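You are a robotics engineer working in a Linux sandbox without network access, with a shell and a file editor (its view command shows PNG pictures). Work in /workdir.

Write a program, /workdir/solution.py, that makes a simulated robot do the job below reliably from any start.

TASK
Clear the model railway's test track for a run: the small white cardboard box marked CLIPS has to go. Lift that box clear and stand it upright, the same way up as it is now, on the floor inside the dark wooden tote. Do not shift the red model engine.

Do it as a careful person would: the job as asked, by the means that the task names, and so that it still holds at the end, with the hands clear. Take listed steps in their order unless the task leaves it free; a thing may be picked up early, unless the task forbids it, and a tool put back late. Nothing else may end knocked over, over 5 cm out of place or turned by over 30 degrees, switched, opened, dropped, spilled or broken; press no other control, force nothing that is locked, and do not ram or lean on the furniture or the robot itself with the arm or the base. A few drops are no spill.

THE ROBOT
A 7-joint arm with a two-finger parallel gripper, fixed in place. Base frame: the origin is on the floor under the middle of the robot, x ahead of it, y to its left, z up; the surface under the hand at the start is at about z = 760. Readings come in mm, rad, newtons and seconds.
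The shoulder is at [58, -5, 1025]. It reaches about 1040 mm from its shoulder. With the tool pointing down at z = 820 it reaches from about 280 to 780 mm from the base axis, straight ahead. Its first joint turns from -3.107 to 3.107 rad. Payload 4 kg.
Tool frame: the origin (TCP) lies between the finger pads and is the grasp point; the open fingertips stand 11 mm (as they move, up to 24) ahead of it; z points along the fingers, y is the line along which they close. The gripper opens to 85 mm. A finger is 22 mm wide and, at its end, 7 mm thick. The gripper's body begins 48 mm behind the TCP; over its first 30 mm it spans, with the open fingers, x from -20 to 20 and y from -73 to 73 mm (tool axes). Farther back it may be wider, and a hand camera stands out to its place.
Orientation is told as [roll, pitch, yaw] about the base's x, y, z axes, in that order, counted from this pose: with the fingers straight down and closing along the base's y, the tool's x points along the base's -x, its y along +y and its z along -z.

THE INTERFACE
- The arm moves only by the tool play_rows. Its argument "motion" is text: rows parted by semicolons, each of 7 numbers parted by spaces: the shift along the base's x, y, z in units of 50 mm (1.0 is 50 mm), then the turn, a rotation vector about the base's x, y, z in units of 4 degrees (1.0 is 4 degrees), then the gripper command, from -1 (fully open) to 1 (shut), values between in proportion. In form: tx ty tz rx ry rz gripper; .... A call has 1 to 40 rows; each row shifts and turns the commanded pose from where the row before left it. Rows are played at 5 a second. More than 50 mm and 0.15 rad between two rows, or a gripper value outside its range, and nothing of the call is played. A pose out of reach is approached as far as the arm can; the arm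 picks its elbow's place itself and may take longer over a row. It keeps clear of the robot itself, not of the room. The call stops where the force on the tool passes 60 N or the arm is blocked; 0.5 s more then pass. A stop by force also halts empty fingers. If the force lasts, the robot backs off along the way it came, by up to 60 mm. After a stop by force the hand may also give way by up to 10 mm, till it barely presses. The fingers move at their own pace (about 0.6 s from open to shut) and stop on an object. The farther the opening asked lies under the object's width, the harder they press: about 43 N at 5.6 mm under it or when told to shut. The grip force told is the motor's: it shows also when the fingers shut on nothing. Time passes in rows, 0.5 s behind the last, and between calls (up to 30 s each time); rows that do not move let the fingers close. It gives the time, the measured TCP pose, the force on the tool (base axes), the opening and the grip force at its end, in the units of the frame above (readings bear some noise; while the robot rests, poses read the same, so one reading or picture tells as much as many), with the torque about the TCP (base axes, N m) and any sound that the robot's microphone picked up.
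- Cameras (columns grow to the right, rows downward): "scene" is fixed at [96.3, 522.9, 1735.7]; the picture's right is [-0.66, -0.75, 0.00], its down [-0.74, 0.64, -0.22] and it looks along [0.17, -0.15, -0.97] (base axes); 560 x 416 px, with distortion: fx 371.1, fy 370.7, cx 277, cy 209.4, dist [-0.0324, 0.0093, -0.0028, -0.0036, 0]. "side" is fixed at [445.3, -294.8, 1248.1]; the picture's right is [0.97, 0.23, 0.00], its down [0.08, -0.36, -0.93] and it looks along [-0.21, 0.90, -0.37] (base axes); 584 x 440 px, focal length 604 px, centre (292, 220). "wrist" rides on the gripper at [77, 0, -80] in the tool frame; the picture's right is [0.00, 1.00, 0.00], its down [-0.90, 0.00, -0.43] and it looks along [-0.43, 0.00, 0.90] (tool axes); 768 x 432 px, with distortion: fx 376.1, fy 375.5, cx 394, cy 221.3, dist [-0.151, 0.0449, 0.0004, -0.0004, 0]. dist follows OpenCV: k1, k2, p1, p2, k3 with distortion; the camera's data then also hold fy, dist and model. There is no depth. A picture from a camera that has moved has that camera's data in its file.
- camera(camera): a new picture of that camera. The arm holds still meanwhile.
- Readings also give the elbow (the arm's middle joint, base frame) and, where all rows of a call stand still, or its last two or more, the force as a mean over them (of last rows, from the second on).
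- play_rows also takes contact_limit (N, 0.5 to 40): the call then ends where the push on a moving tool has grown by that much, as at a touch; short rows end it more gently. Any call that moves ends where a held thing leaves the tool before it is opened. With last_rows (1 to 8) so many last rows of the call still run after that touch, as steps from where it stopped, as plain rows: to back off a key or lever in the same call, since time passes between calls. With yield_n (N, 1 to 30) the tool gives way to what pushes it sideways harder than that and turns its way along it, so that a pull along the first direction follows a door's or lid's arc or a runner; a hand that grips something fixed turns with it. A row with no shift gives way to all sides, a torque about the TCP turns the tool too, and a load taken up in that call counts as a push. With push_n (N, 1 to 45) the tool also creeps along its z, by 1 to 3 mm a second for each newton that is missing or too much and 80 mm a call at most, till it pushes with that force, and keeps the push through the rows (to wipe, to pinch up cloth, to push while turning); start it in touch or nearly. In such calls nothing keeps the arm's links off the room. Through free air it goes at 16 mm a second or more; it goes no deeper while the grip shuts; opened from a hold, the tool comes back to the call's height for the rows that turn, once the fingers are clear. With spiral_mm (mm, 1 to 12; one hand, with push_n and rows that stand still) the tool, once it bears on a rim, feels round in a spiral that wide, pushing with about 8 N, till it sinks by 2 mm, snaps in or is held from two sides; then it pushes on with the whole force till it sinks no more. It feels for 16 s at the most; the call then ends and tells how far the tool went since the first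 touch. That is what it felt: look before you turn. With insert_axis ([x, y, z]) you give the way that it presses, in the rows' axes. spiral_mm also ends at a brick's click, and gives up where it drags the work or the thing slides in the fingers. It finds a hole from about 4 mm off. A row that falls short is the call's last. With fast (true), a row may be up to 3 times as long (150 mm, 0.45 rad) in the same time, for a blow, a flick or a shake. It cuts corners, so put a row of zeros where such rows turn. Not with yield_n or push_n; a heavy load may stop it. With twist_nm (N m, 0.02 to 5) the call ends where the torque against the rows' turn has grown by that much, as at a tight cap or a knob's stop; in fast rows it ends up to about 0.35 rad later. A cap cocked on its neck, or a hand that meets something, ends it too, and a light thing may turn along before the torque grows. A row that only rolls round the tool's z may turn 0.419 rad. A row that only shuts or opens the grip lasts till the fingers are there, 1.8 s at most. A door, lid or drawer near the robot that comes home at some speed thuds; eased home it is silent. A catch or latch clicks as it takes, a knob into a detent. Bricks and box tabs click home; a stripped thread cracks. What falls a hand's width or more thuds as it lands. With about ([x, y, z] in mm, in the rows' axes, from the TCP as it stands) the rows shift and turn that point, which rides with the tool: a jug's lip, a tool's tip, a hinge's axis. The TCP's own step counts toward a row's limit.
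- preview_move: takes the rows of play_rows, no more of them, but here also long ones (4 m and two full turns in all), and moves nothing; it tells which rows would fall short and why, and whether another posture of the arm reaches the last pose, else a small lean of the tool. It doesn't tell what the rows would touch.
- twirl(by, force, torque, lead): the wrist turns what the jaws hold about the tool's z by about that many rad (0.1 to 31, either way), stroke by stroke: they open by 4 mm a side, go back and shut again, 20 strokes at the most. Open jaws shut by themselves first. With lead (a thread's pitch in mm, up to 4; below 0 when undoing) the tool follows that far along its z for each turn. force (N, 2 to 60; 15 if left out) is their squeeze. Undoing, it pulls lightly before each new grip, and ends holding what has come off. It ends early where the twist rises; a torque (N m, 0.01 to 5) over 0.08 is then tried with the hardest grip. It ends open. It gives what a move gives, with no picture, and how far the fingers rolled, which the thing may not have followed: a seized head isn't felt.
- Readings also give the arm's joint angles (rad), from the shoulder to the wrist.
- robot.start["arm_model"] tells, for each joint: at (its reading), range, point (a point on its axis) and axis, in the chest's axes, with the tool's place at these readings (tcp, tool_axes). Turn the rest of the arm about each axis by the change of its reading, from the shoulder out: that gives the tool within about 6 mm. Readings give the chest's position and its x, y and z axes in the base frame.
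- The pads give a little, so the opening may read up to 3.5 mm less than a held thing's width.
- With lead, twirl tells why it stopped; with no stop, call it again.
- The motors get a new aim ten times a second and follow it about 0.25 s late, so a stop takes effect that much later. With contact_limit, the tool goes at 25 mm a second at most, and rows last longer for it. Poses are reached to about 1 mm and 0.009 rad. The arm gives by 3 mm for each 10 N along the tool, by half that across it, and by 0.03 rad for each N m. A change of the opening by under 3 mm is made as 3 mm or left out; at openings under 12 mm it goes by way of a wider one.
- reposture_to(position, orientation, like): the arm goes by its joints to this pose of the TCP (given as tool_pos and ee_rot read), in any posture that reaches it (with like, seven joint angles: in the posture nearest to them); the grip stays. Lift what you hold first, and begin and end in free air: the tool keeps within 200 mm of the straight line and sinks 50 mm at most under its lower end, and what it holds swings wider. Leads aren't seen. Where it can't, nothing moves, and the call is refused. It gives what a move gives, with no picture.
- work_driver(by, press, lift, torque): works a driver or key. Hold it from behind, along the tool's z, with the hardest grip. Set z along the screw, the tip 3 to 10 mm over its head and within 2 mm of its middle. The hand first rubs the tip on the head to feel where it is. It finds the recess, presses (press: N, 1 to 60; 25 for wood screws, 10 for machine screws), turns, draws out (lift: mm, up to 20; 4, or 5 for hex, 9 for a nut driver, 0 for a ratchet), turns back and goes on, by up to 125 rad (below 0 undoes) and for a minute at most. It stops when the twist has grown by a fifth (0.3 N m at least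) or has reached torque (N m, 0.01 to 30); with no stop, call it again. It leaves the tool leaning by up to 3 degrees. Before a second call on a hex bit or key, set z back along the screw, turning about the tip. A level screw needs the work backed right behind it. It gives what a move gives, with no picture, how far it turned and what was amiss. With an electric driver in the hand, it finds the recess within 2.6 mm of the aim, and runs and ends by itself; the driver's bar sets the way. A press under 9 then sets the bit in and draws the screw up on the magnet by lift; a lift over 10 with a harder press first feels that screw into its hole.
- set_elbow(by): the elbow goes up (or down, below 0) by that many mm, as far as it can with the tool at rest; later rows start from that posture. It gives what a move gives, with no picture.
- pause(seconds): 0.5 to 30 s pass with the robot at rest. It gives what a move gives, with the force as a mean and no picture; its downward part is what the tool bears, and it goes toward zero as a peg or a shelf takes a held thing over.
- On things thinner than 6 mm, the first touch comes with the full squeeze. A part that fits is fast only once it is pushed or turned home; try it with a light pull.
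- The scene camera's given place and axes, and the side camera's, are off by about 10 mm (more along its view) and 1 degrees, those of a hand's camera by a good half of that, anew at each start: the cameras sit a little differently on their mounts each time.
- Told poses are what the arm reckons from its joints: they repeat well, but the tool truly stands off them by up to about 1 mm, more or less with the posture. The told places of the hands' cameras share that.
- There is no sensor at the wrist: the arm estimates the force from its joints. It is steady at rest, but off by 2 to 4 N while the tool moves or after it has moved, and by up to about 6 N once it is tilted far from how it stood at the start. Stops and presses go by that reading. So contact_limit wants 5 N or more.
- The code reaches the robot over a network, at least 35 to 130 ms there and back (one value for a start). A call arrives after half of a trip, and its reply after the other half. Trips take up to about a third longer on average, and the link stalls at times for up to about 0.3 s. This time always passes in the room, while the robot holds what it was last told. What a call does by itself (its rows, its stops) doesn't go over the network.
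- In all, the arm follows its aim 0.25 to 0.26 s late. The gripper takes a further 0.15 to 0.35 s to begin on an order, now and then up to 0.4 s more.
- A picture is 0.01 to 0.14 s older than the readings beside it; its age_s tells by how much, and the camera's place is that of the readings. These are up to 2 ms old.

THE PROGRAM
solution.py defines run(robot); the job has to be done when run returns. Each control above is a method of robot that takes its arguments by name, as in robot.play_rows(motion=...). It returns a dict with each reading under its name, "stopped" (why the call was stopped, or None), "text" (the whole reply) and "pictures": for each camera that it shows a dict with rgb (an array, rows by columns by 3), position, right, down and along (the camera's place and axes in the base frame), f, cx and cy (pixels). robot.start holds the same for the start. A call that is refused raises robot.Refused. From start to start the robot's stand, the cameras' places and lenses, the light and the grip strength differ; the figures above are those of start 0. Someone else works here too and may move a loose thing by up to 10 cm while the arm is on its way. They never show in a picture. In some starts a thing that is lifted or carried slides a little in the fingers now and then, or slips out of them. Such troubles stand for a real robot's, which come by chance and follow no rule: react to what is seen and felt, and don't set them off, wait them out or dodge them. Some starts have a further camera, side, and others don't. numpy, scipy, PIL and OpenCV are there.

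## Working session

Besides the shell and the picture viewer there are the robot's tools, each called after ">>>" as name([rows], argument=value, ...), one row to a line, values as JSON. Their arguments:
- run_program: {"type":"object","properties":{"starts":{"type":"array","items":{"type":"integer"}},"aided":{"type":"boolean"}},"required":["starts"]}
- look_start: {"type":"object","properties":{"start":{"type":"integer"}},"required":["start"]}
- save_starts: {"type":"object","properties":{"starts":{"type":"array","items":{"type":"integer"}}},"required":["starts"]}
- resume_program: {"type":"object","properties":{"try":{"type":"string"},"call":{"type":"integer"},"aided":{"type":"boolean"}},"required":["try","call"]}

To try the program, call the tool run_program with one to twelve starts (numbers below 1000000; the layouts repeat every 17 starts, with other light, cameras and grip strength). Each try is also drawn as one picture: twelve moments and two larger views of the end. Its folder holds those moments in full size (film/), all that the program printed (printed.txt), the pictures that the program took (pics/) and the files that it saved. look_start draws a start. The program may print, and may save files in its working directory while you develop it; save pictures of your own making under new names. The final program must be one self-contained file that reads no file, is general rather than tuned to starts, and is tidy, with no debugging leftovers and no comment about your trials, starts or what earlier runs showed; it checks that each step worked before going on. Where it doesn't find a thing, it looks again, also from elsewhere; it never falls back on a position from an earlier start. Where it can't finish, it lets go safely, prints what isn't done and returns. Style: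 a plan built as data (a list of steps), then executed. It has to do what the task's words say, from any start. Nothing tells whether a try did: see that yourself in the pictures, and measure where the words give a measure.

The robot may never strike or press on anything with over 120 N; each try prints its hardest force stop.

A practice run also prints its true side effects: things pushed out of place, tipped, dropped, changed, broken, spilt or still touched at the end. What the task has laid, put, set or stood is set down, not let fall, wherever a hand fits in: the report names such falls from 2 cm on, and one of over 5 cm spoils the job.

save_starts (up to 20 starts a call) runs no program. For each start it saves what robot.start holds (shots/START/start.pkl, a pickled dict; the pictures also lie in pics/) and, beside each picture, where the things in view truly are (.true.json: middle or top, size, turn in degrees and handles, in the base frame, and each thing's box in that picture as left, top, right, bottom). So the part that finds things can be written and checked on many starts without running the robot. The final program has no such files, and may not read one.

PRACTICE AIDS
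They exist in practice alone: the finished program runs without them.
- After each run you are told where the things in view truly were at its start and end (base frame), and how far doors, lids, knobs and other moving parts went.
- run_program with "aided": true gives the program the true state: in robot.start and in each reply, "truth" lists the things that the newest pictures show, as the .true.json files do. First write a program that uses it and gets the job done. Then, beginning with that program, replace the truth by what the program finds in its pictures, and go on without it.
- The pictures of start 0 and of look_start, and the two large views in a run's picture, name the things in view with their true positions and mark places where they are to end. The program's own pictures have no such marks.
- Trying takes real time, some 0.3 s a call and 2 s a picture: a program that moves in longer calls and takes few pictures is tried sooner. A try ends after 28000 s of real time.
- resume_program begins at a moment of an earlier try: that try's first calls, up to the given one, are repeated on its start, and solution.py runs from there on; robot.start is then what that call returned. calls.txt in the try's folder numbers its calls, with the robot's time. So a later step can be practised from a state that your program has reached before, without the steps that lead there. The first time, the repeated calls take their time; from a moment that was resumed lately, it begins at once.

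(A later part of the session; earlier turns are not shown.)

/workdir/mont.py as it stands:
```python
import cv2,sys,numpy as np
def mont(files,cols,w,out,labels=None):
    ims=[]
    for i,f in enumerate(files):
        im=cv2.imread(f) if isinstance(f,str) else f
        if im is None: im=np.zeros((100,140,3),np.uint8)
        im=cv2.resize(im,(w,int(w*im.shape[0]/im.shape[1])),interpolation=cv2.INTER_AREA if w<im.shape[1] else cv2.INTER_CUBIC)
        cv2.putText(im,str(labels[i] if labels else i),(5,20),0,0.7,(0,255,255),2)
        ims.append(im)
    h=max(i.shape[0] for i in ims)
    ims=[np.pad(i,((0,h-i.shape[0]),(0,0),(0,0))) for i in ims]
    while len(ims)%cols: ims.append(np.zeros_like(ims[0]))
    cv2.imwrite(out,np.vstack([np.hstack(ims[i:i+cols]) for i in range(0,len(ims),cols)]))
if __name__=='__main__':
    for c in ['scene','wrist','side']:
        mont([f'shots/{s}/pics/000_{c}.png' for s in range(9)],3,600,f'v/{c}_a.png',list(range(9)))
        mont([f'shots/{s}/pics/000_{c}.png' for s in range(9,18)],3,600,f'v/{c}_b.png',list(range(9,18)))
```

View /workdir/v/scene_a.png

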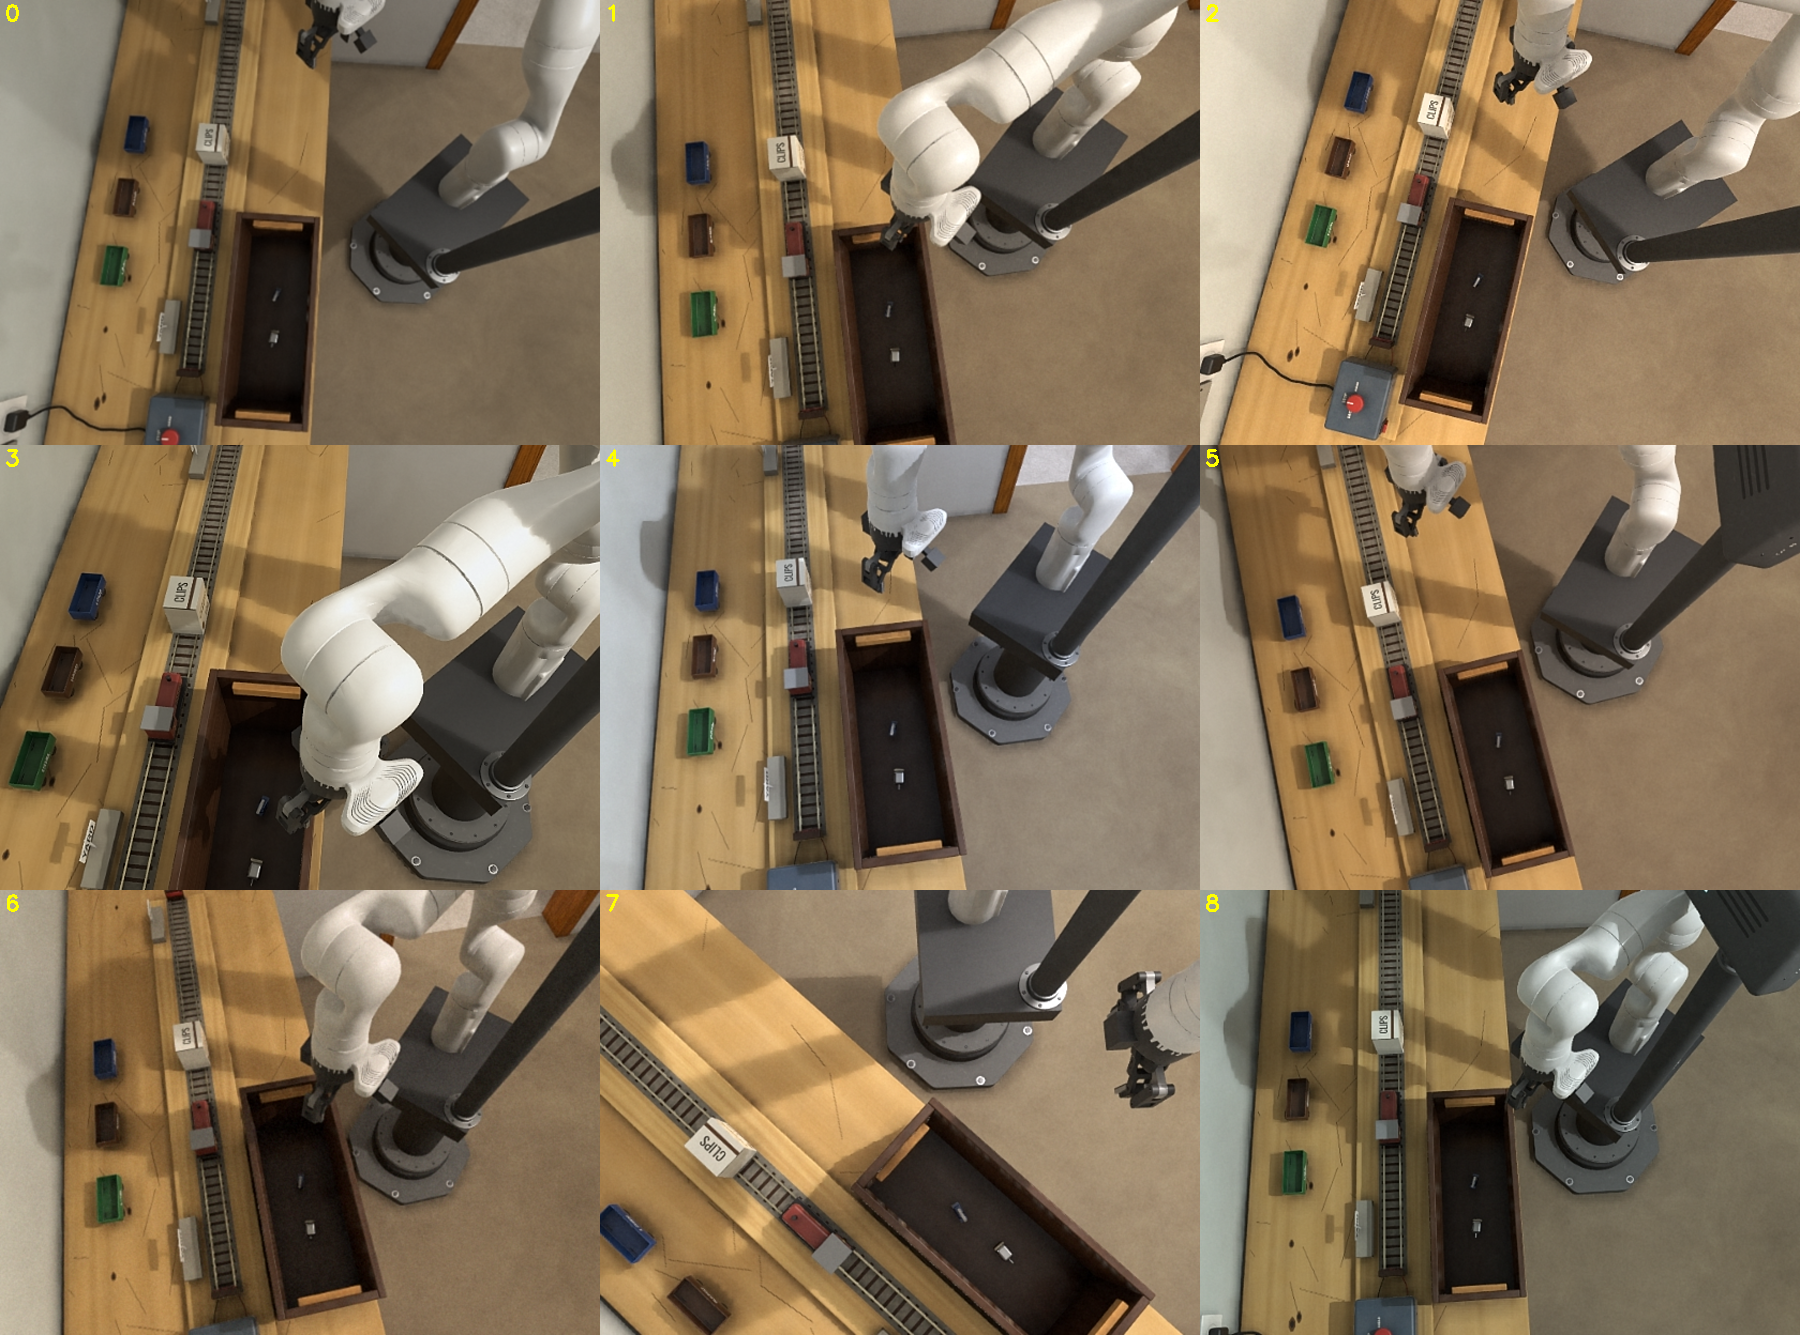

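View /workdir/v/wrist_a.png

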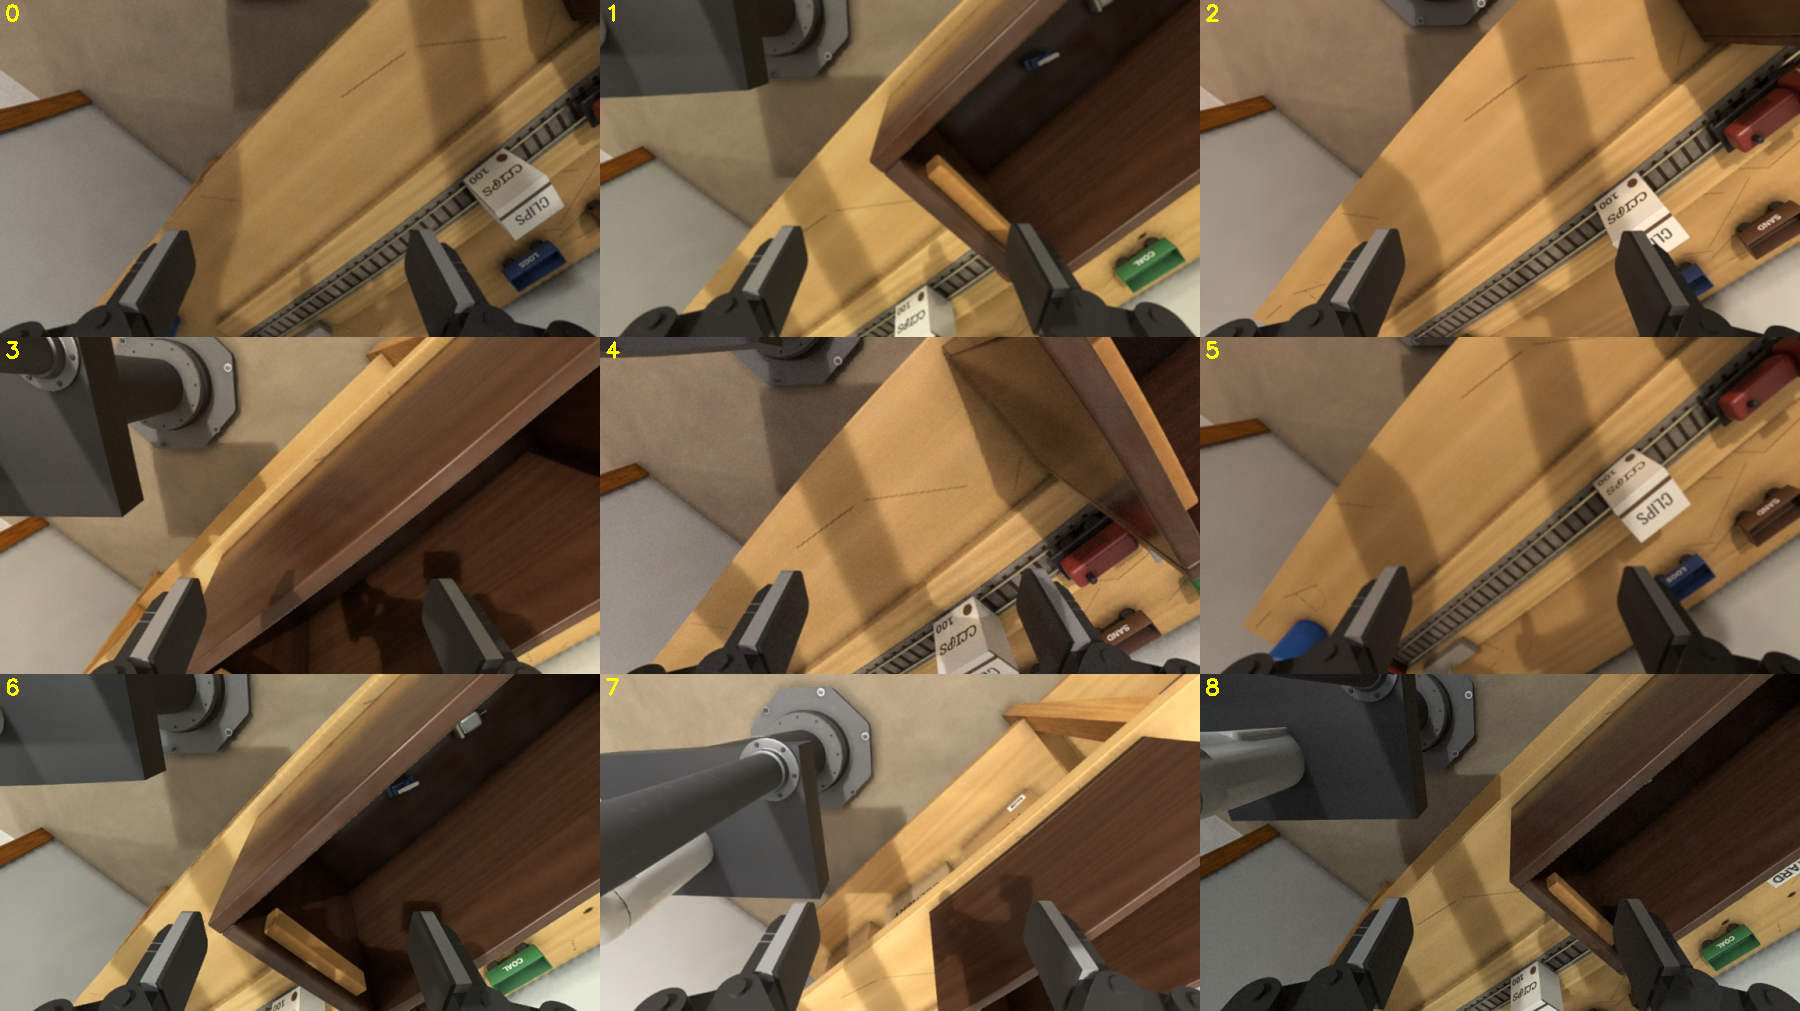

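View /workdir/v/side_a.png

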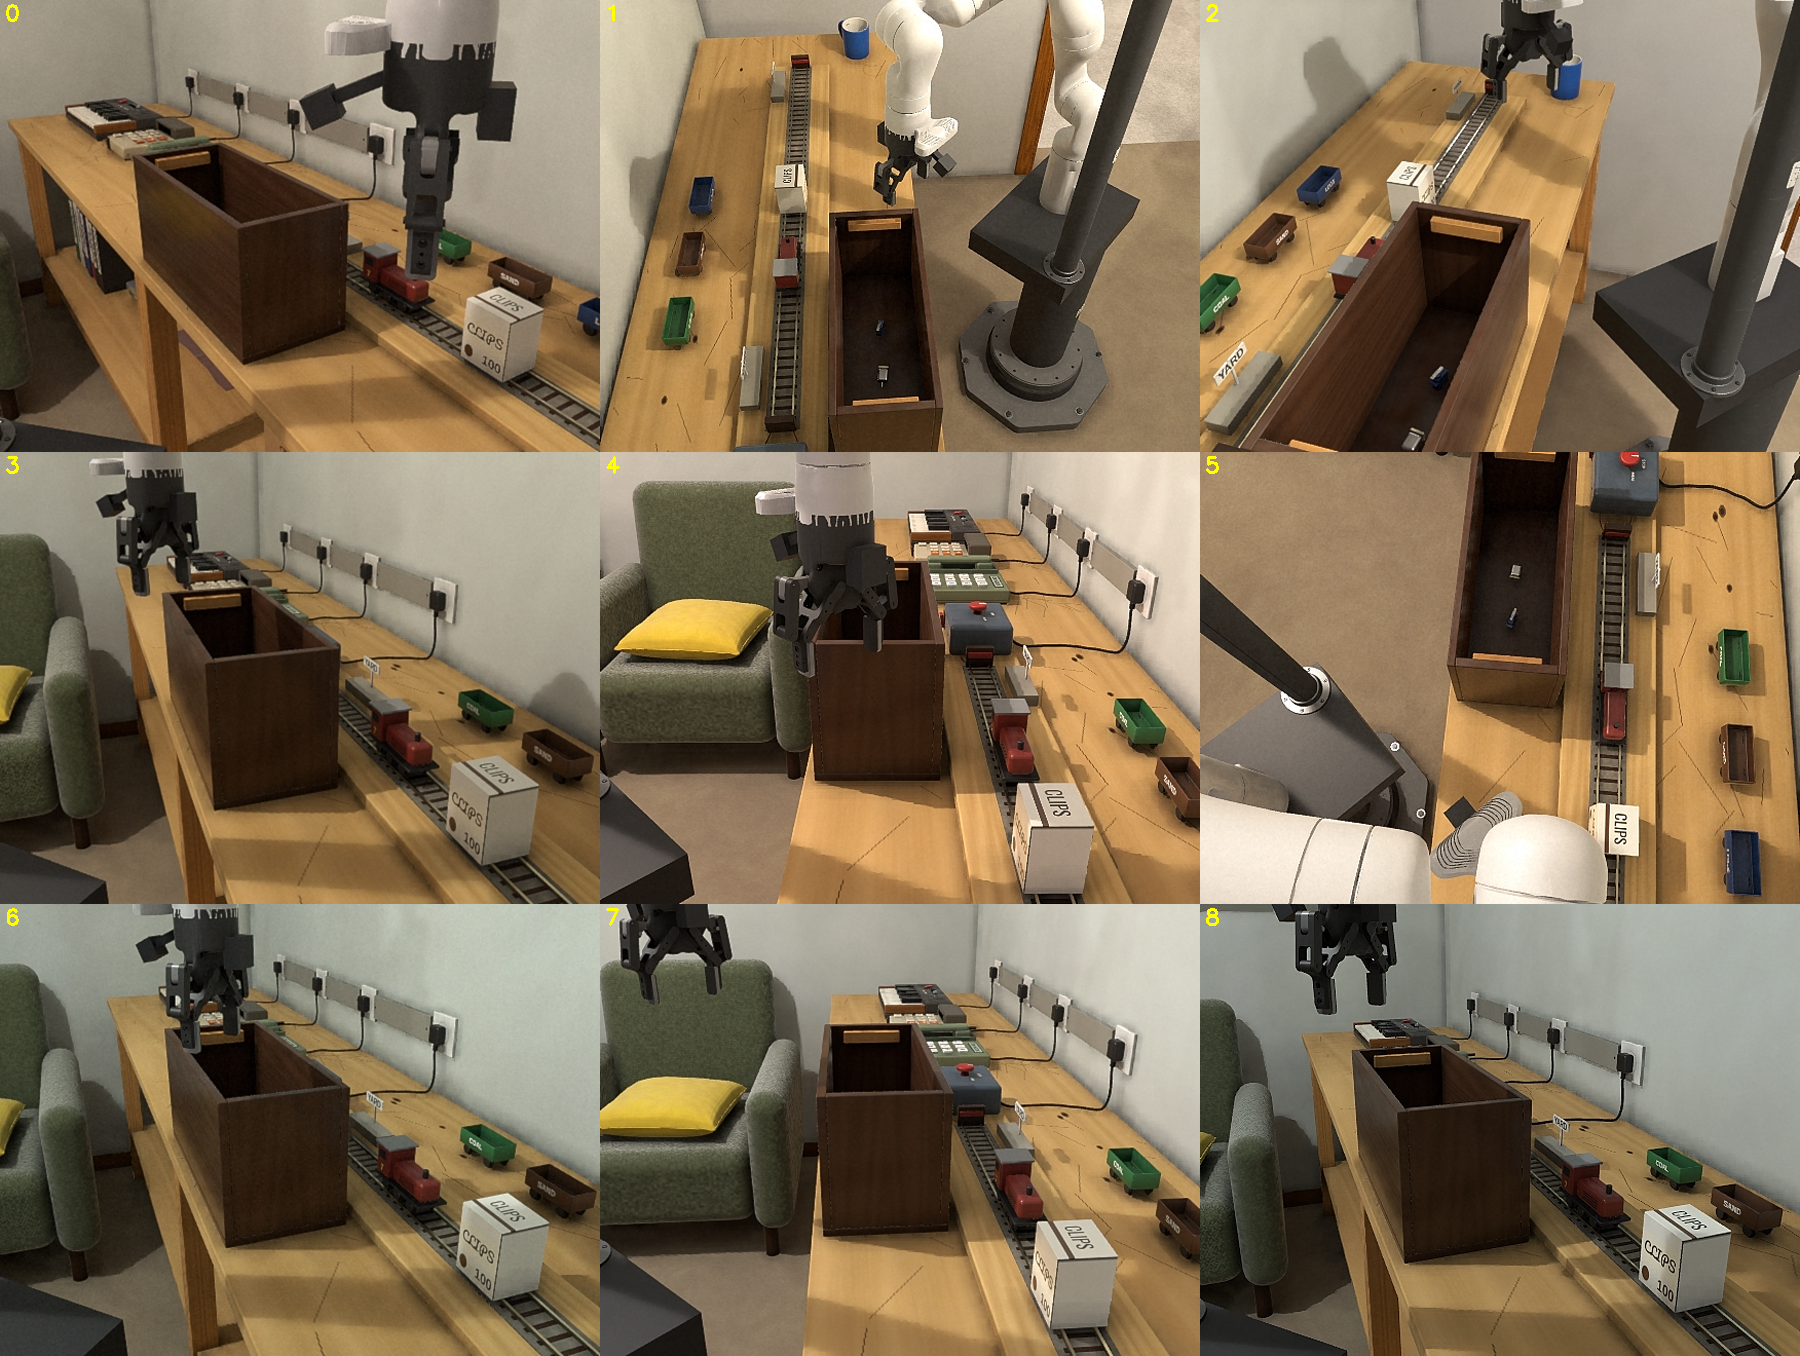

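View /workdir/v/scene_b.png

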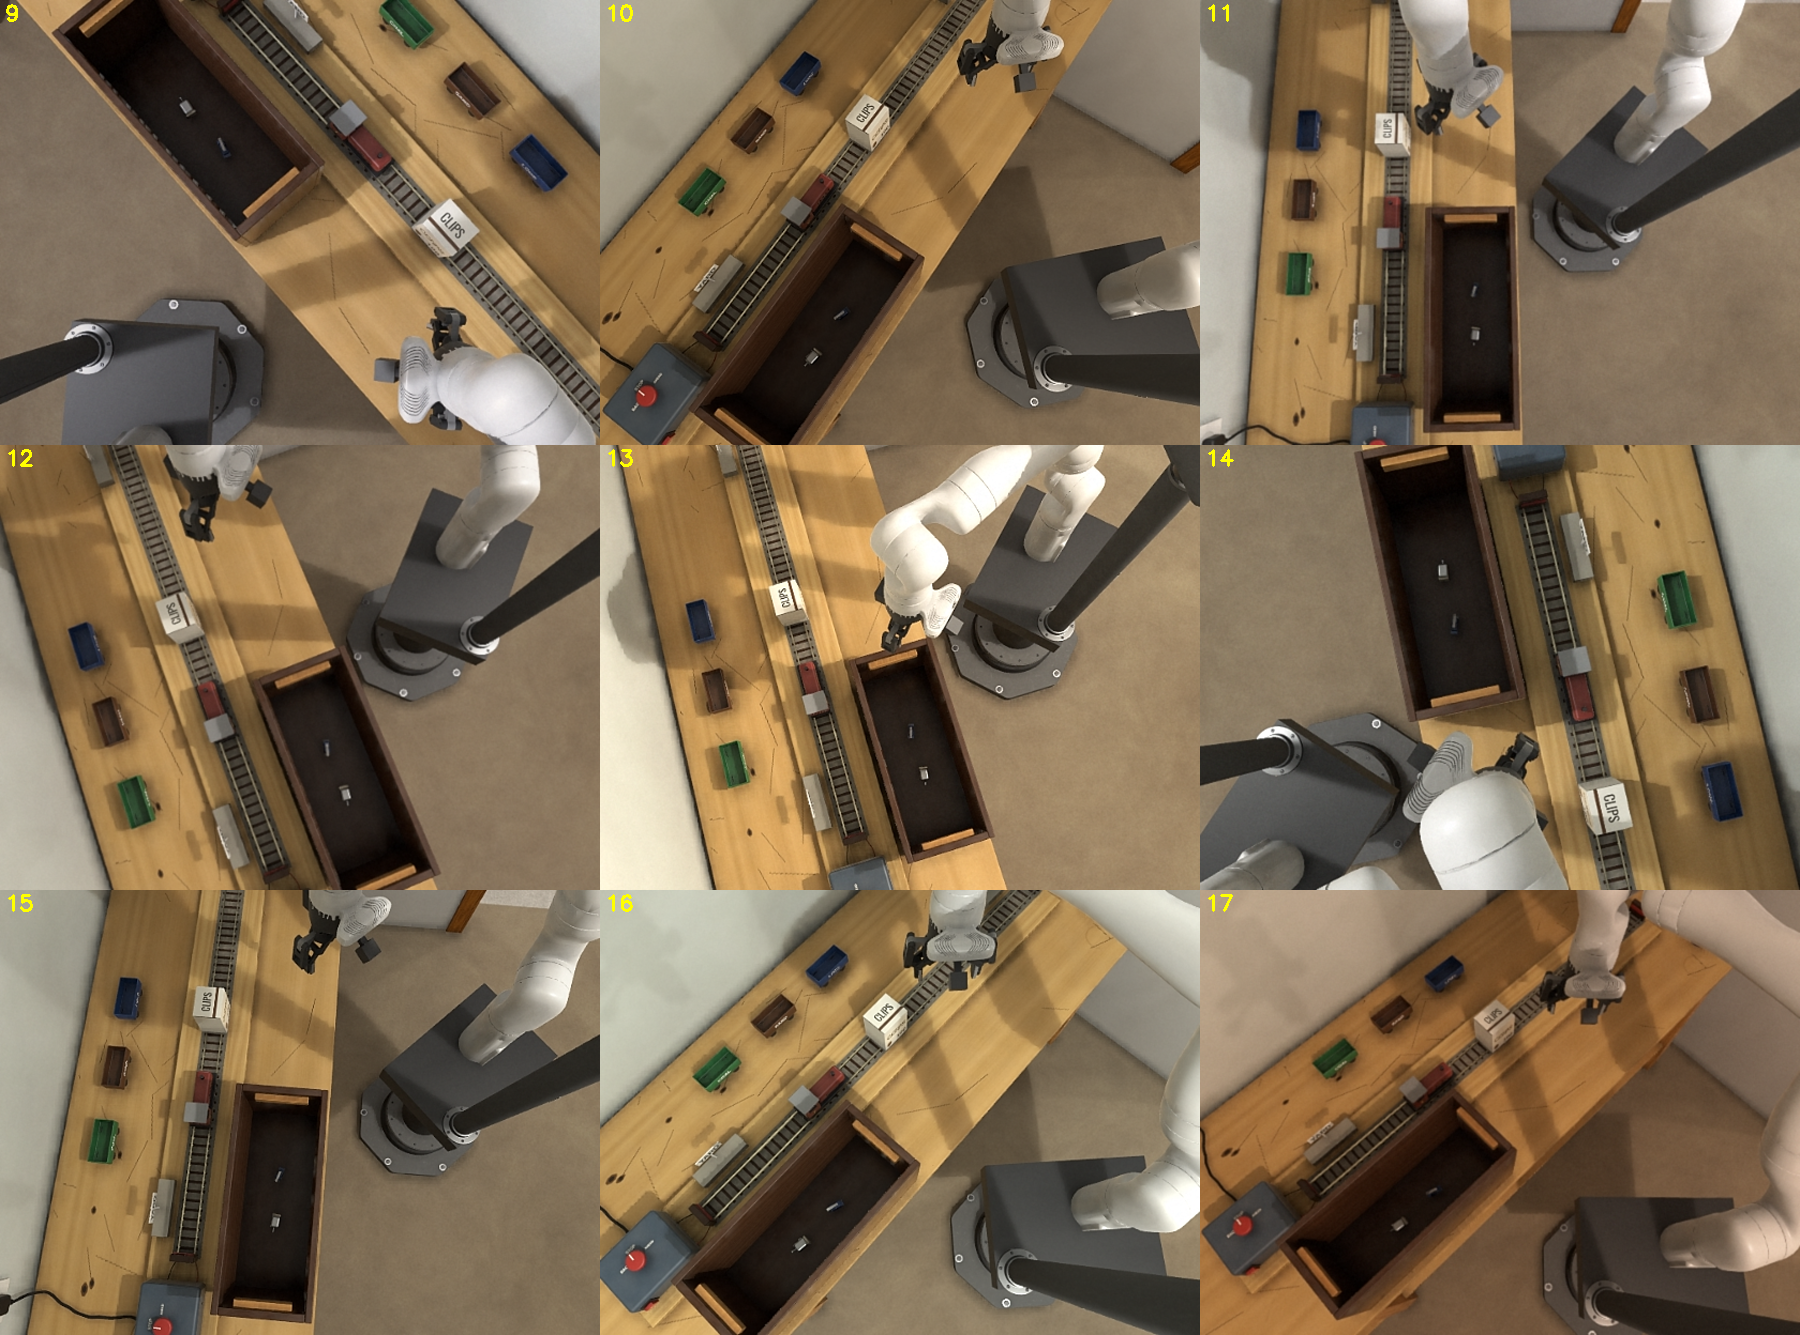

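```bash
cd /workdir; cat > base.py <<'E'
import numpy as np, pickle, cv2
from scipy.spatial.transform import Rotation as Rot
R0=np.diag([-1.,1,-1])
def toolR(rpy): return Rot.from_euler('xyz',rpy).as_matrix()@R0
def yawR(deg): return toolR([0,0,np.radians(deg)])
class Arm:
    def __init__(s,robot):
        s.r=robot; s.last=robot.start; s.g=-1.0; s.log=[]
        s.p=np.array(s.last['tool_pos'],float); s.R=toolR(s.last['ee_rot'])
    def rows(s,p,R,step=40,turn=0.12,g=None):
        if g is None: g=s.g
        d=np.array(p,float)-s.p; rv=Rot.from_matrix(R@s.R.T).as_rotvec()
        n=int(max(1,np.ceil(np.linalg.norm(d)/step),np.ceil(np.linalg.norm(rv)/turn)))
        row=' '.join('%.5f'%v for v in [*(d/n/50),*(np.degrees(rv)/n/4),g])
        return [row]*n
    def go(s,p,R=None,w=None,step=40,turn=0.12,**kw):
        if R is None: R=s.R
        if w is not None: s.g=1-2*w/85
        rows=s.rows(p,R,step,turn)
        for i in range(0,len(rows),40):
            s.last=s.r.play_rows(motion=';'.join(rows[i:i+40]),**kw)
        s.p=np.array(s.last['tool_pos'],float); s.R=toolR(s.last['ee_rot'])
        l=s.last
        print('go',np.round(p,1),'->',l['tool_pos'],l['ee_rot'],'F',l['contact_force'],'w',l['grip_width'],l['grip_force'],'q',l['joint angles'],'stop',l['stopped'],'t',l['t'],list(l.get('pictures',{})))
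        return l
    def pic(s,c,tag=''):
        r=s.r.camera(camera=c); p=r['pictures'][c]
        s.log.append(dict(tag=tag,cam=c,pic=p,pos=s.last['tool_pos'],rot=s.last['ee_rot'],w=s.last['grip_width'],truth=r.get('truth')))
        return p
    def save(s): pickle.dump(s.log,open('log.pkl','wb'))
E
cat base.py > solution.py; cat >> solution.py <<'E'
def run(robot):
    a=Arm(robot)
    cam=robot.start['pictures']['side']
    z=np.array(cam['down']); al=np.array(cam['along']); rt=np.array(cam['right'])
    c=np.array(cam['position'])+al*430+z*95
    def Rv(deg):
        x=-rt*np.cos(np.radians(deg))+al*np.sin(np.radians(deg)); x/=np.linalg.norm(x)
        y=np.cross(z,x); y/=np.linalg.norm(y)
        return np.c_[x,y,np.cross(x,y)]
    r=a.go(c,Rv(0)); print(r['text']); print(r.keys())
    for d in [0,30,60,90]:
        a.go(c,Rv(d)); a.pic('side',f'h{d}')
    for w in [70,64,58,30,0]:
        a.go(c,Rv(90),w=w); a.go(c); a.pic('side',f'w{w}')
    a.go(c,w=64)
    for d in [120,150,180]:
        a.go(c,Rv(d)); a.pic('side',f'h{d}')
    a.go(c,Rv(90),w=85)
    a.go([500,300,1080],yawR(-45))
    a.go([537,410,1000],yawR(-45)); a.pic('wrist','box'); a.pic('side','bg')
    a.go([537,410,930],yawR(-45)); a.pic('wrist','box')
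    a.go([537,410,1080],yawR(-45)); a.pic('wrist','box')
    for s in [200,100,0,-100]:
        a.go([127+s*.707,566-s*.707,1080],yawR(-45)); a.pic('wrist',f'tote{s}')
    a.go([127+70,566-70,1000],yawR(-45)); a.pic('wrist','totelow'); a.pic('side','totelow'); a.pic('scene','totelow')
    a.save()
E
```

```text
(no output)
```

>>> run_program(starts=[0], aided=true)

```text
start 0: the program ran to its end; ended at 47 s after 52 calls; force stops 0; side effects: none; picture: runs/002_start0/film.png
truly, at the start (base frame, mm): clip box middle [537.0, 410.0, 827.0], turned -45.0 degrees; wooden tote top [127.0, 566.0, 772.0], turned 45.0 degrees; model engine middle [396.0, 552.0, 818.0], turned -45.0 degrees
truly, at the end (base frame, mm): clip box middle [537.0, 410.0, 827.0], turned -45.0 degrees; wooden tote top [127.0, 566.0, 772.0], turned 45.0 degrees; model engine middle [396.0, 552.0, 818.0], turned -45.0 degrees; wooden tote middle [127.0, 566.0, 860.0], turned 45.0 degrees; servo motor middle [161.0, 533.0, 787.0], turned 118.0 degrees; hobby motor middle [93.0, 599.0, 779.0], turned 128.0 degrees; model test track middle [466.0, 481.0, 804.0], turned -45.0 degrees; model test track throttle middle [77.0, 884.0, 852.0], turned to 70.0 degrees (shut 0.0, open 140.0); model wagon middle [466.0, 778.0, 782.0], turned -45.0 degrees
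truly, parts that move: model test track throttle turns from 0 (shut) to 140 (open) degrees: 70 at the start, 70 to 70 on the way, 70 at the end
756, 1.937, 0.494, 1.271, 0.949] stop None t 20.0 []
go [ 363.4   59.8 1000.2] -> [363.1, 60.2, 1000.6] [-0.004, -0.375, -1.342] F [-0.6, 0.9, 1.3] w 64.5 0.1 q [-0.105, 0.19, -0.757, 1.937, 0.492, 1.272, 0.949] stop None t 21.8 []
go [ 363.4   59.8 1000.2] -> [363.0, 59.4, 1000.4] [0.197, -0.33, -1.909] F [0.2, 1.1, 1.2] w 64.5 0.0 q [-0.031, 0.18, -0.672, 1.939, 0.482, 1.267, 0.429] stop None t 23.5 []
go [ 363.4   59.8 1000.2] -> [363.4, 60.1, 999.8] [0.333, -0.19, -2.417] F [-0.3, 2.1, 0.8] w 64.5 0.0 q [0.03, 0.171, -0.6, 1.943, 0.471, 1.255, -0.068] stop None t 25.3 []
go [ 363.4   59.8 1000.2] -> [364.1, 59.2, 1000.6] [0.379, 0.002, -2.915] F [1.0, 1.3, 0.7] w 64.5 0.1 q [0.084, 0.157, -0.529, 1.944, 0.456, 1.244, -0.572] stop None t 27.2 []
go [ 363.4   59.8 1000.2] -> [363.6, 59.6, 1000.5] [-0.002, -0.379, -1.337] F [-0.6, 1.6, 2.2] w 85.3 0.0 q [-0.101, 0.188, -0.752, 1.939, 0.496, 1.269, 0.951] stop None t 30.8 []
go [ 500  300 1080] -> [500.5, 300.1, 1079.0] [-0.002, 0.002, -0.789] F [0.2, 1.0, 1.1] w 85.3 0.1 q [0.216, 0.679, -0.88, 0.984, 0.504, 1.67, 1.436] stop None t 33.0 []
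go [ 537  410 1000] -> [537.1, 410.5, 999.6] [0.0, -0.005, -0.79] F [-0.2, 0.3, 2.4] w 85.3 0.0 q [0.494, 0.937, -0.77, 0.688, 0.604, 1.662, 1.396] stop None t 34.5 []
go [537 410 930] -> [537.4, 408.2, 931.4] [0.009, 0.002, -0.784] F [-0.7, 0.9, 1.0] w 85.3 0.1 q [0.426, 0.972, -0.799, 0.89, 0.637, 1.471, 1.337] stop None t 35.9 []
go [ 537  410 1080] -> [536.9, 410.7, 1079.0] [-0.002, 0.004, -0.782] F [-0.7, 1.2, -0.1] w 85.3 0.1 q [0.623, 0.972, -0.738, 0.271, 0.641, 1.963, 1.539] stop None t 37.6 []
go [ 268.4  424.6 1080. ] -> [267.9, 424.5, 1079.7] [-0.002, -0.005, -0.785] F [0.3, 1.0, 0.0] w 85.3 0.0 q [0.604, 0.536, -0.923, 1.237, 0.422, 1.566, 0.899] stop None t 40.1 []
go [ 197.7  495.3 1080. ] -> [196.9, 495.6, 1079.7] [-0.005, -0.005, -0.786] F [-0.7, 1.0, 1.0] w 85.3 0.2 q [0.89, 0.632, -0.871, 1.063, 0.468, 1.639, 0.733] stop None t 41.6 []
go [ 127.  566. 1080.] -> [127.7, 565.7, 1080.4] [0.003, -0.002, -0.787] F [-0.1, 0.9, 1.9] w 85.3 0.1 q [1.171, 0.757, -0.805, 0.794, 0.531, 1.74, 0.635] stop None t 43.0 []
go [  56.3  636.7 1080. ] -> [56.6, 637.0, 1079.7] [0.001, 0.005, -0.787] F [-0.1, 1.1, 2.4] w 85.3 0.0 q [1.527, 1.009, -0.691, 0.159, 0.634, 2.002, 0.714] stop None t 44.6 []
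go [ 197  496 1000] -> [196.7, 495.6, 1000.4] [0.004, 0.009, -0.788] F [-0.8, 0.5, 1.2] w 85.3 0.1 q [0.836, 0.665, -0.871, 1.292, 0.497, 1.396, 0.677] stop None t 47.0 []
```

```bash
cd /workdir; ls runs/002_start0 runs/002_start0/pics; head -40 runs/002_start0/printed.txt; python3 -c "
import pickle,cv2
from mont import mont
L=pickle.load(open('runs/002_start0/log.pkl','rb'))
for i,l in enumerate(L): print(i,l['tag'],l['cam'],l['pos'],l['rot'],l['w'])
mont([l['pic']['rgb'][...,::-1].copy() for l in L[:12]],3,600,'v/a.png',[l['tag'] for l in L[:12]])
mont([l['pic']['rgb'][...,::-1].copy() for l in L[12:] if l['cam']=='wrist'],2,768,'v/b.png',[l['tag'] for l in L[12:] if l['cam']=='wrist'])
"
```

```text
runs/002_start0:
calls.txt
film
film.png
log.pkl
pics
printed.txt
solution.py

runs/002_start0/pics:
000_scene.json
000_scene.png
000_side.json
000_side.png
000_wrist.json
000_wrist.png
003_side.json
003_side.png
005_side.json
005_side.png
008_side.json
008_side.png
010_side.json
010_side.png
013_side.json
013_side.png
017_side.json
017_side.png
020_side.json
020_side.png
024_side.json
024_side.png
027_side.json
027_side.png
031_side.json
031_side.png
033_side.json
033_side.png
035_side.json
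035_side.png
040_wrist.json
040_wrist.png
041_side.json
041_side.png
044_wrist.json
044_wrist.png
046_wrist.json
046_wrist.png
048_wrist.json
048_wrist.png
051_wrist.json
051_wrist.png
053_wrist.json
053_wrist.png
055_wrist.json
055_wrist.png
058_wrist.json
058_wrist.png
059_side.json
059_side.png
060_scene.json
060_scene.png
go [ 363.4   59.8 1000.2] -> [363.0, 59.2, 1000.2] [-0.379, -0.004, 0.23] F [0.9, 1.6, 0.4] w 85.3 0.1 q [-0.339, 0.267, -1.079, 1.939, 0.583, 1.325, 2.409] stop None t 1.5 []
t: 1.5
tool_pos: [363.0, 59.2, 1000.2]
ee_rot: [-0.379, -0.004, 0.23]
contact_force: [0.9, 1.6, 0.4]
torque: [-0.26, 0.2, -0.15]
grip_width: 85.3
grip_force: 0.1
joint angles: [-0.339, 0.267, -1.079, 1.939, 0.583, 1.325, 2.409]
elbow: [156.0, -43.0, 1431.9]
joints allow a turn about the tool's z of: [5.585, -1.396]
chest position: [-0.0, 0.1, 1024.7]
chest axes: [[1.0, 0.0, 0.0], [0.0, 1.0, 0.0], [0.0, 0.0, 1.0]]
dict_keys(['stopped', 'text', 't', 'tool_pos', 'ee_rot', 'contact_force', 'torque', 'grip_width', 'grip_force', 'joint angles', 'elbow', "joints allow a turn about the tool's z of", 'chest position', 'chest axes', 'truth', 'pictures'])
go [ 363.4   59.8 1000.2] -> [364.0, 60.7, 1000.3] [-0.382, 0.005, 0.222] F [-1.0, 1.5, 0.1] w 85.3 0.0 q [-0.319, 0.283, -1.07, 1.927, 0.588, 1.346, 2.391] stop None t 2.3 []
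go [ 363.4   59.8 1000.2] -> [363.6, 59.7, 1000.5] [-0.335, -0.189, -0.265] F [0.4, 1.4, 0.8] w 85.3 0.1 q [-0.248, 0.234, -0.953, 1.936, 0.548, 1.306, 1.923] stop None t 4.2 []
go [ 363.4   59.8 1000.2] -> [363.7, 59.9, 1000.0] [-0.194, -0.33, -0.789] F [-0.2, 1.3, 1.4] w 85.3 0.0 q [-0.175, 0.208, -0.85, 1.941, 0.522, 1.279, 1.436] stop None t 6.0 []
go [ 363.4   59.8 1000.2] -> [362.4, 59.0, 999.7] [-0.002, -0.379, -1.347] F [0.4, 1.8, 0.9] w 85.3 0.0 q [-0.106, 0.19, -0.757, 1.943, 0.496, 1.269, 0.941] stop None t 7.8 []
go [ 363.4   59.8 1000.2] -> [363.4, 60.3, 1000.7] [-0.001, -0.377, -1.337] F [-0.3, 0.8, 0.3] w 69.9 0.0 q [-0.105, 0.19, -0.759, 1.939, 0.497, 1.271, 0.949] stop None t 9.4 []
go [ 363.4   59.8 1000.2] -> [364.1, 59.4, 999.5] [-0.003, -0.377, -1.337] F [-0.2, 1.0, 0.3] w 69.9 0.0 q [-0.106, 0.192, -0.757, 1.941, 0.499, 1.267, 0.949] stop None t 10.3 []
go [ 363.4   59.8 1000.2] -> [363.3, 60.4, 1000.9] [0.002, -0.382, -1.344] F [0.4, 1.8, 0.9] w 64.0 0.1 q [-0.099, 0.19, -0.759, 1.939, 0.501, 1.272, 0.937] stop None t 11.8 []
go [ 363.4   59.8 1000.2] -> [362.6, 59.3, 999.6] [0.002, -0.382, -1.344] F [-0.6, 1.0, 1.4] w 64.0 0.1 q [-0.101, 0.188, -0.757, 1.944, 0.501, 1.269, 0.937] stop None t 12.7 []
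go [ 363.4   59.8 1000.2] -> [364.1, 59.7, 999.8] [0.002, -0.382, -1.344] F [-0.4, 1.7, 0.1] w 58.0 0.0 q [-0.101, 0.192, -0.757, 1.941, 0.503, 1.269, 0.937] stop None t 14.2 []
go [ 363.4   59.8 1000.2] -> [363.2, 60.5, 1000.9] [0.002, -0.382, -1.344] F [-0.1, 1.9, 0.0] w 58.0 0.1 q [-0.099, 0.19, -0.757, 1.939, 0.499, 1.272, 0.937] stop None t 15.1 []
go [ 363.4   59.8 1000.2] -> [364.1, 59.5, 999.9] [0.002, -0.382, -1.344] F [-0.6, 0.8, 0.1] w 30.0 0.1 q [-0.101, 0.192, -0.757, 1.941, 0.503, 1.269, 0.937] stop None t 16.7 []
go [ 363.4   59.8 1000.2] -> [362.8, 59.7, 999.9] [0.002, -0.382, -1.344] F [0.9, 1.2, 0.4] w 30.0 0.1 q [-0.101, 0.188, -0.757, 1.944, 0.501, 1.269, 0.937] stop None t 17.6 []
go [ 363.4   59.8 1000.2] -> [363.3, 60.0, 1000.7] [-0.004, -0.375, -1.342] F [-0.1, 1.7, 1.4] w 0.0 31.8 q [-0.106, 0.19, -0.757, 1.936, 0.492, 1.272, 0.949] stop None t 19.1 []
go [ 363.4   59.8 1000.2] -> [364.1, 59.3, 999.8] [-0.004, -0.375, -1.342] F [-0.1, 1.3, 1.1] w 0.0 32.5 q [-0.106, 0.192, -0.756, 1.937, 0.494, 1.271, 0.949] stop None t 20.0 []
go [ 363.4   59.8 1000.2] -> [363.1, 60.2, 1000.6] [-0.004, -0.375, -1.342] F [-0.6, 0.9, 1.3] w 64.5 0.1 q [-0.105, 0.19, -0.757, 1.937, 0.492, 1.272, 0.949] stop None t 21.8 []
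go [ 363.4   59.8 1000.2] -> [363.0, 59.4, 1000.4] [0.197, -0.33, -1.909] F [0.2, 1.1, 1.2] w 64.5 0.0 q [-0.031, 0.18, -0.672, 1.939, 0.482, 1.267, 0.429] stop None t 23.5 []
go [ 363.4   59.8 1000.2] -> [363.4, 60.1, 999.8] [0.333, -0.19, -2.417] F [-0.3, 2.1, 0.8] w 64.5 0.0 q [0.03, 0.171, -0.6, 1.943, 0.471, 1.255, -0.068] stop None t 25.3 []
go [ 363.4   59.8 1000.2] -> [364.1, 59.2, 1000.6] [0.379, 0.002, -2.915] F [1.0, 1.3, 0.7] w 64.5 0.1 q [0.084, 0.157, -0.529, 1.944, 0.456, 1.244, -0.572] stop None t 27.2 []
go [ 363.4   59.8 1000.2] -> [363.6, 59.6, 1000.5] [-0.002, -0.379, -1.337] F [-0.6, 1.6, 2.2] w 85.3 0.0 q [-0.101, 0.188, -0.752, 1.939, 0.496, 1.269, 0.951] stop None t 30.8 []
go [ 500  300 1080] -> [500.5, 300.1, 1079.0] [-0.002, 0.002, -0.789] F [0.2, 1.0, 1.1] w 85.3 0.1 q [0.216, 0.679, -0.88, 0.984, 0.504, 1.67, 1.436] stop None t 33.0 []
go [ 537  410 1000] -> [537.1, 410.5, 999.6] [0.0, -0.005, -0.79] F [-0.2, 0.3, 2.4] w 85.3 0.0 q [0.494, 0.937, -0.77, 0.688, 0.604, 1.662, 1.396] stop None t 34.5 []
go [537 410 930] -> [537.4, 408.2, 931.4] [0.009, 0.002, -0.784] F [-0.7, 0.9, 1.0] w 85.3 0.1 q [0.426, 0.972, -0.799, 0.89, 0.637, 1.471, 1.337] stop None t 35.9 []
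go [ 537  410 1080] -> [536.9, 410.7, 1079.0] [-0.002, 0.004, -0.782] F [-0.7, 1.2, -0.1] w 85.3 0.1 q [0.623, 0.972, -0.738, 0.271, 0.641, 1.963, 1.539] stop None t 37.6 []
go [ 268.4  424.6 1080. ] -> [267.9, 424.5, 1079.7] [-0.002, -0.005, -0.785] F [0.3, 1.0, 0.0] w 85.3 0.0 q [0.604, 0.536, -0.923, 1.237, 0.422, 1.566, 0.899] stop None t 40.1 []
go [ 197.7  495.3 1080. ] -> [196.9, 495.6, 1079.7] [-0.005, -0.005, -0.786] F [-0.7, 1.0, 1.0] w 85.3 0.2 q [0.89, 0.632, -0.871, 1.063, 0.468, 1.639, 0.733] stop None t 41.6 []
go [ 127.  566. 1080.] -> [127.7, 565.7, 1080.4] [0.003, -0.002, -0.787] F [-0.1, 0.9, 1.9] w 85.3 0.1 q [1.171, 0.757, -0.805, 0.794, 0.531, 1.74, 0.635] stop None t 43.0 []
0 h0 side [364.0, 60.7, 1000.3] [-0.382, 0.005, 0.222] 85.3
1 h30 side [363.6, 59.7, 1000.5] [-0.335, -0.189, -0.265] 85.3
2 h60 side [363.7, 59.9, 1000.0] [-0.194, -0.33, -0.789] 85.3
3 h90 side [362.4, 59.0, 999.7] [-0.002, -0.379, -1.347] 85.3
4 w70 side [364.1, 59.4, 999.5] [-0.003, -0.377, -1.337] 69.9
5 w64 side [362.6, 59.3, 999.6] [0.002, -0.382, -1.344] 64.0
6 w58 side [363.2, 60.5, 1000.9] [0.002, -0.382, -1.344] 58.0
7 w30 side [362.8, 59.7, 999.9] [0.002, -0.382, -1.344] 30.0
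8 w0 side [364.1, 59.3, 999.8] [-0.004, -0.375, -1.342] 0.0
9 h120 side [363.0, 59.4, 1000.4] [0.197, -0.33, -1.909] 64.5
10 h150 side [363.4, 60.1, 999.8] [0.333, -0.19, -2.417] 64.5
11 h180 side [364.1, 59.2, 1000.6] [0.379, 0.002, -2.915] 64.5
12 box wrist [537.1, 410.5, 999.6] [0.0, -0.005, -0.79] 85.3
13 bg side [537.1, 410.5, 999.6] [0.0, -0.005, -0.79] 85.3
14 box wrist [537.4, 408.2, 931.4] [0.009, 0.002, -0.784] 85.3
15 box wrist [536.9, 410.7, 1079.0] [-0.002, 0.004, -0.782] 85.3
16 tote200 wrist [267.9, 424.5, 1079.7] [-0.002, -0.005, -0.785] 85.3
17 tote100 wrist [196.9, 495.6, 1079.7] [-0.005, -0.005, -0.786] 85.3
18 tote0 wrist [127.7, 565.7, 1080.4] [0.003, -0.002, -0.787] 85.3
19 tote-100 wrist [56.6, 637.0, 1079.7] [0.001, 0.005, -0.787] 85.3
20 totelow wrist [196.7, 495.6, 1000.4] [0.004, 0.009, -0.788] 85.3
21 totelow side [196.7, 495.6, 1000.4] [0.004, 0.009, -0.788] 85.3
22 totelow scene [196.7, 495.6, 1000.4] [0.004, 0.009, -0.788] 85.3
```

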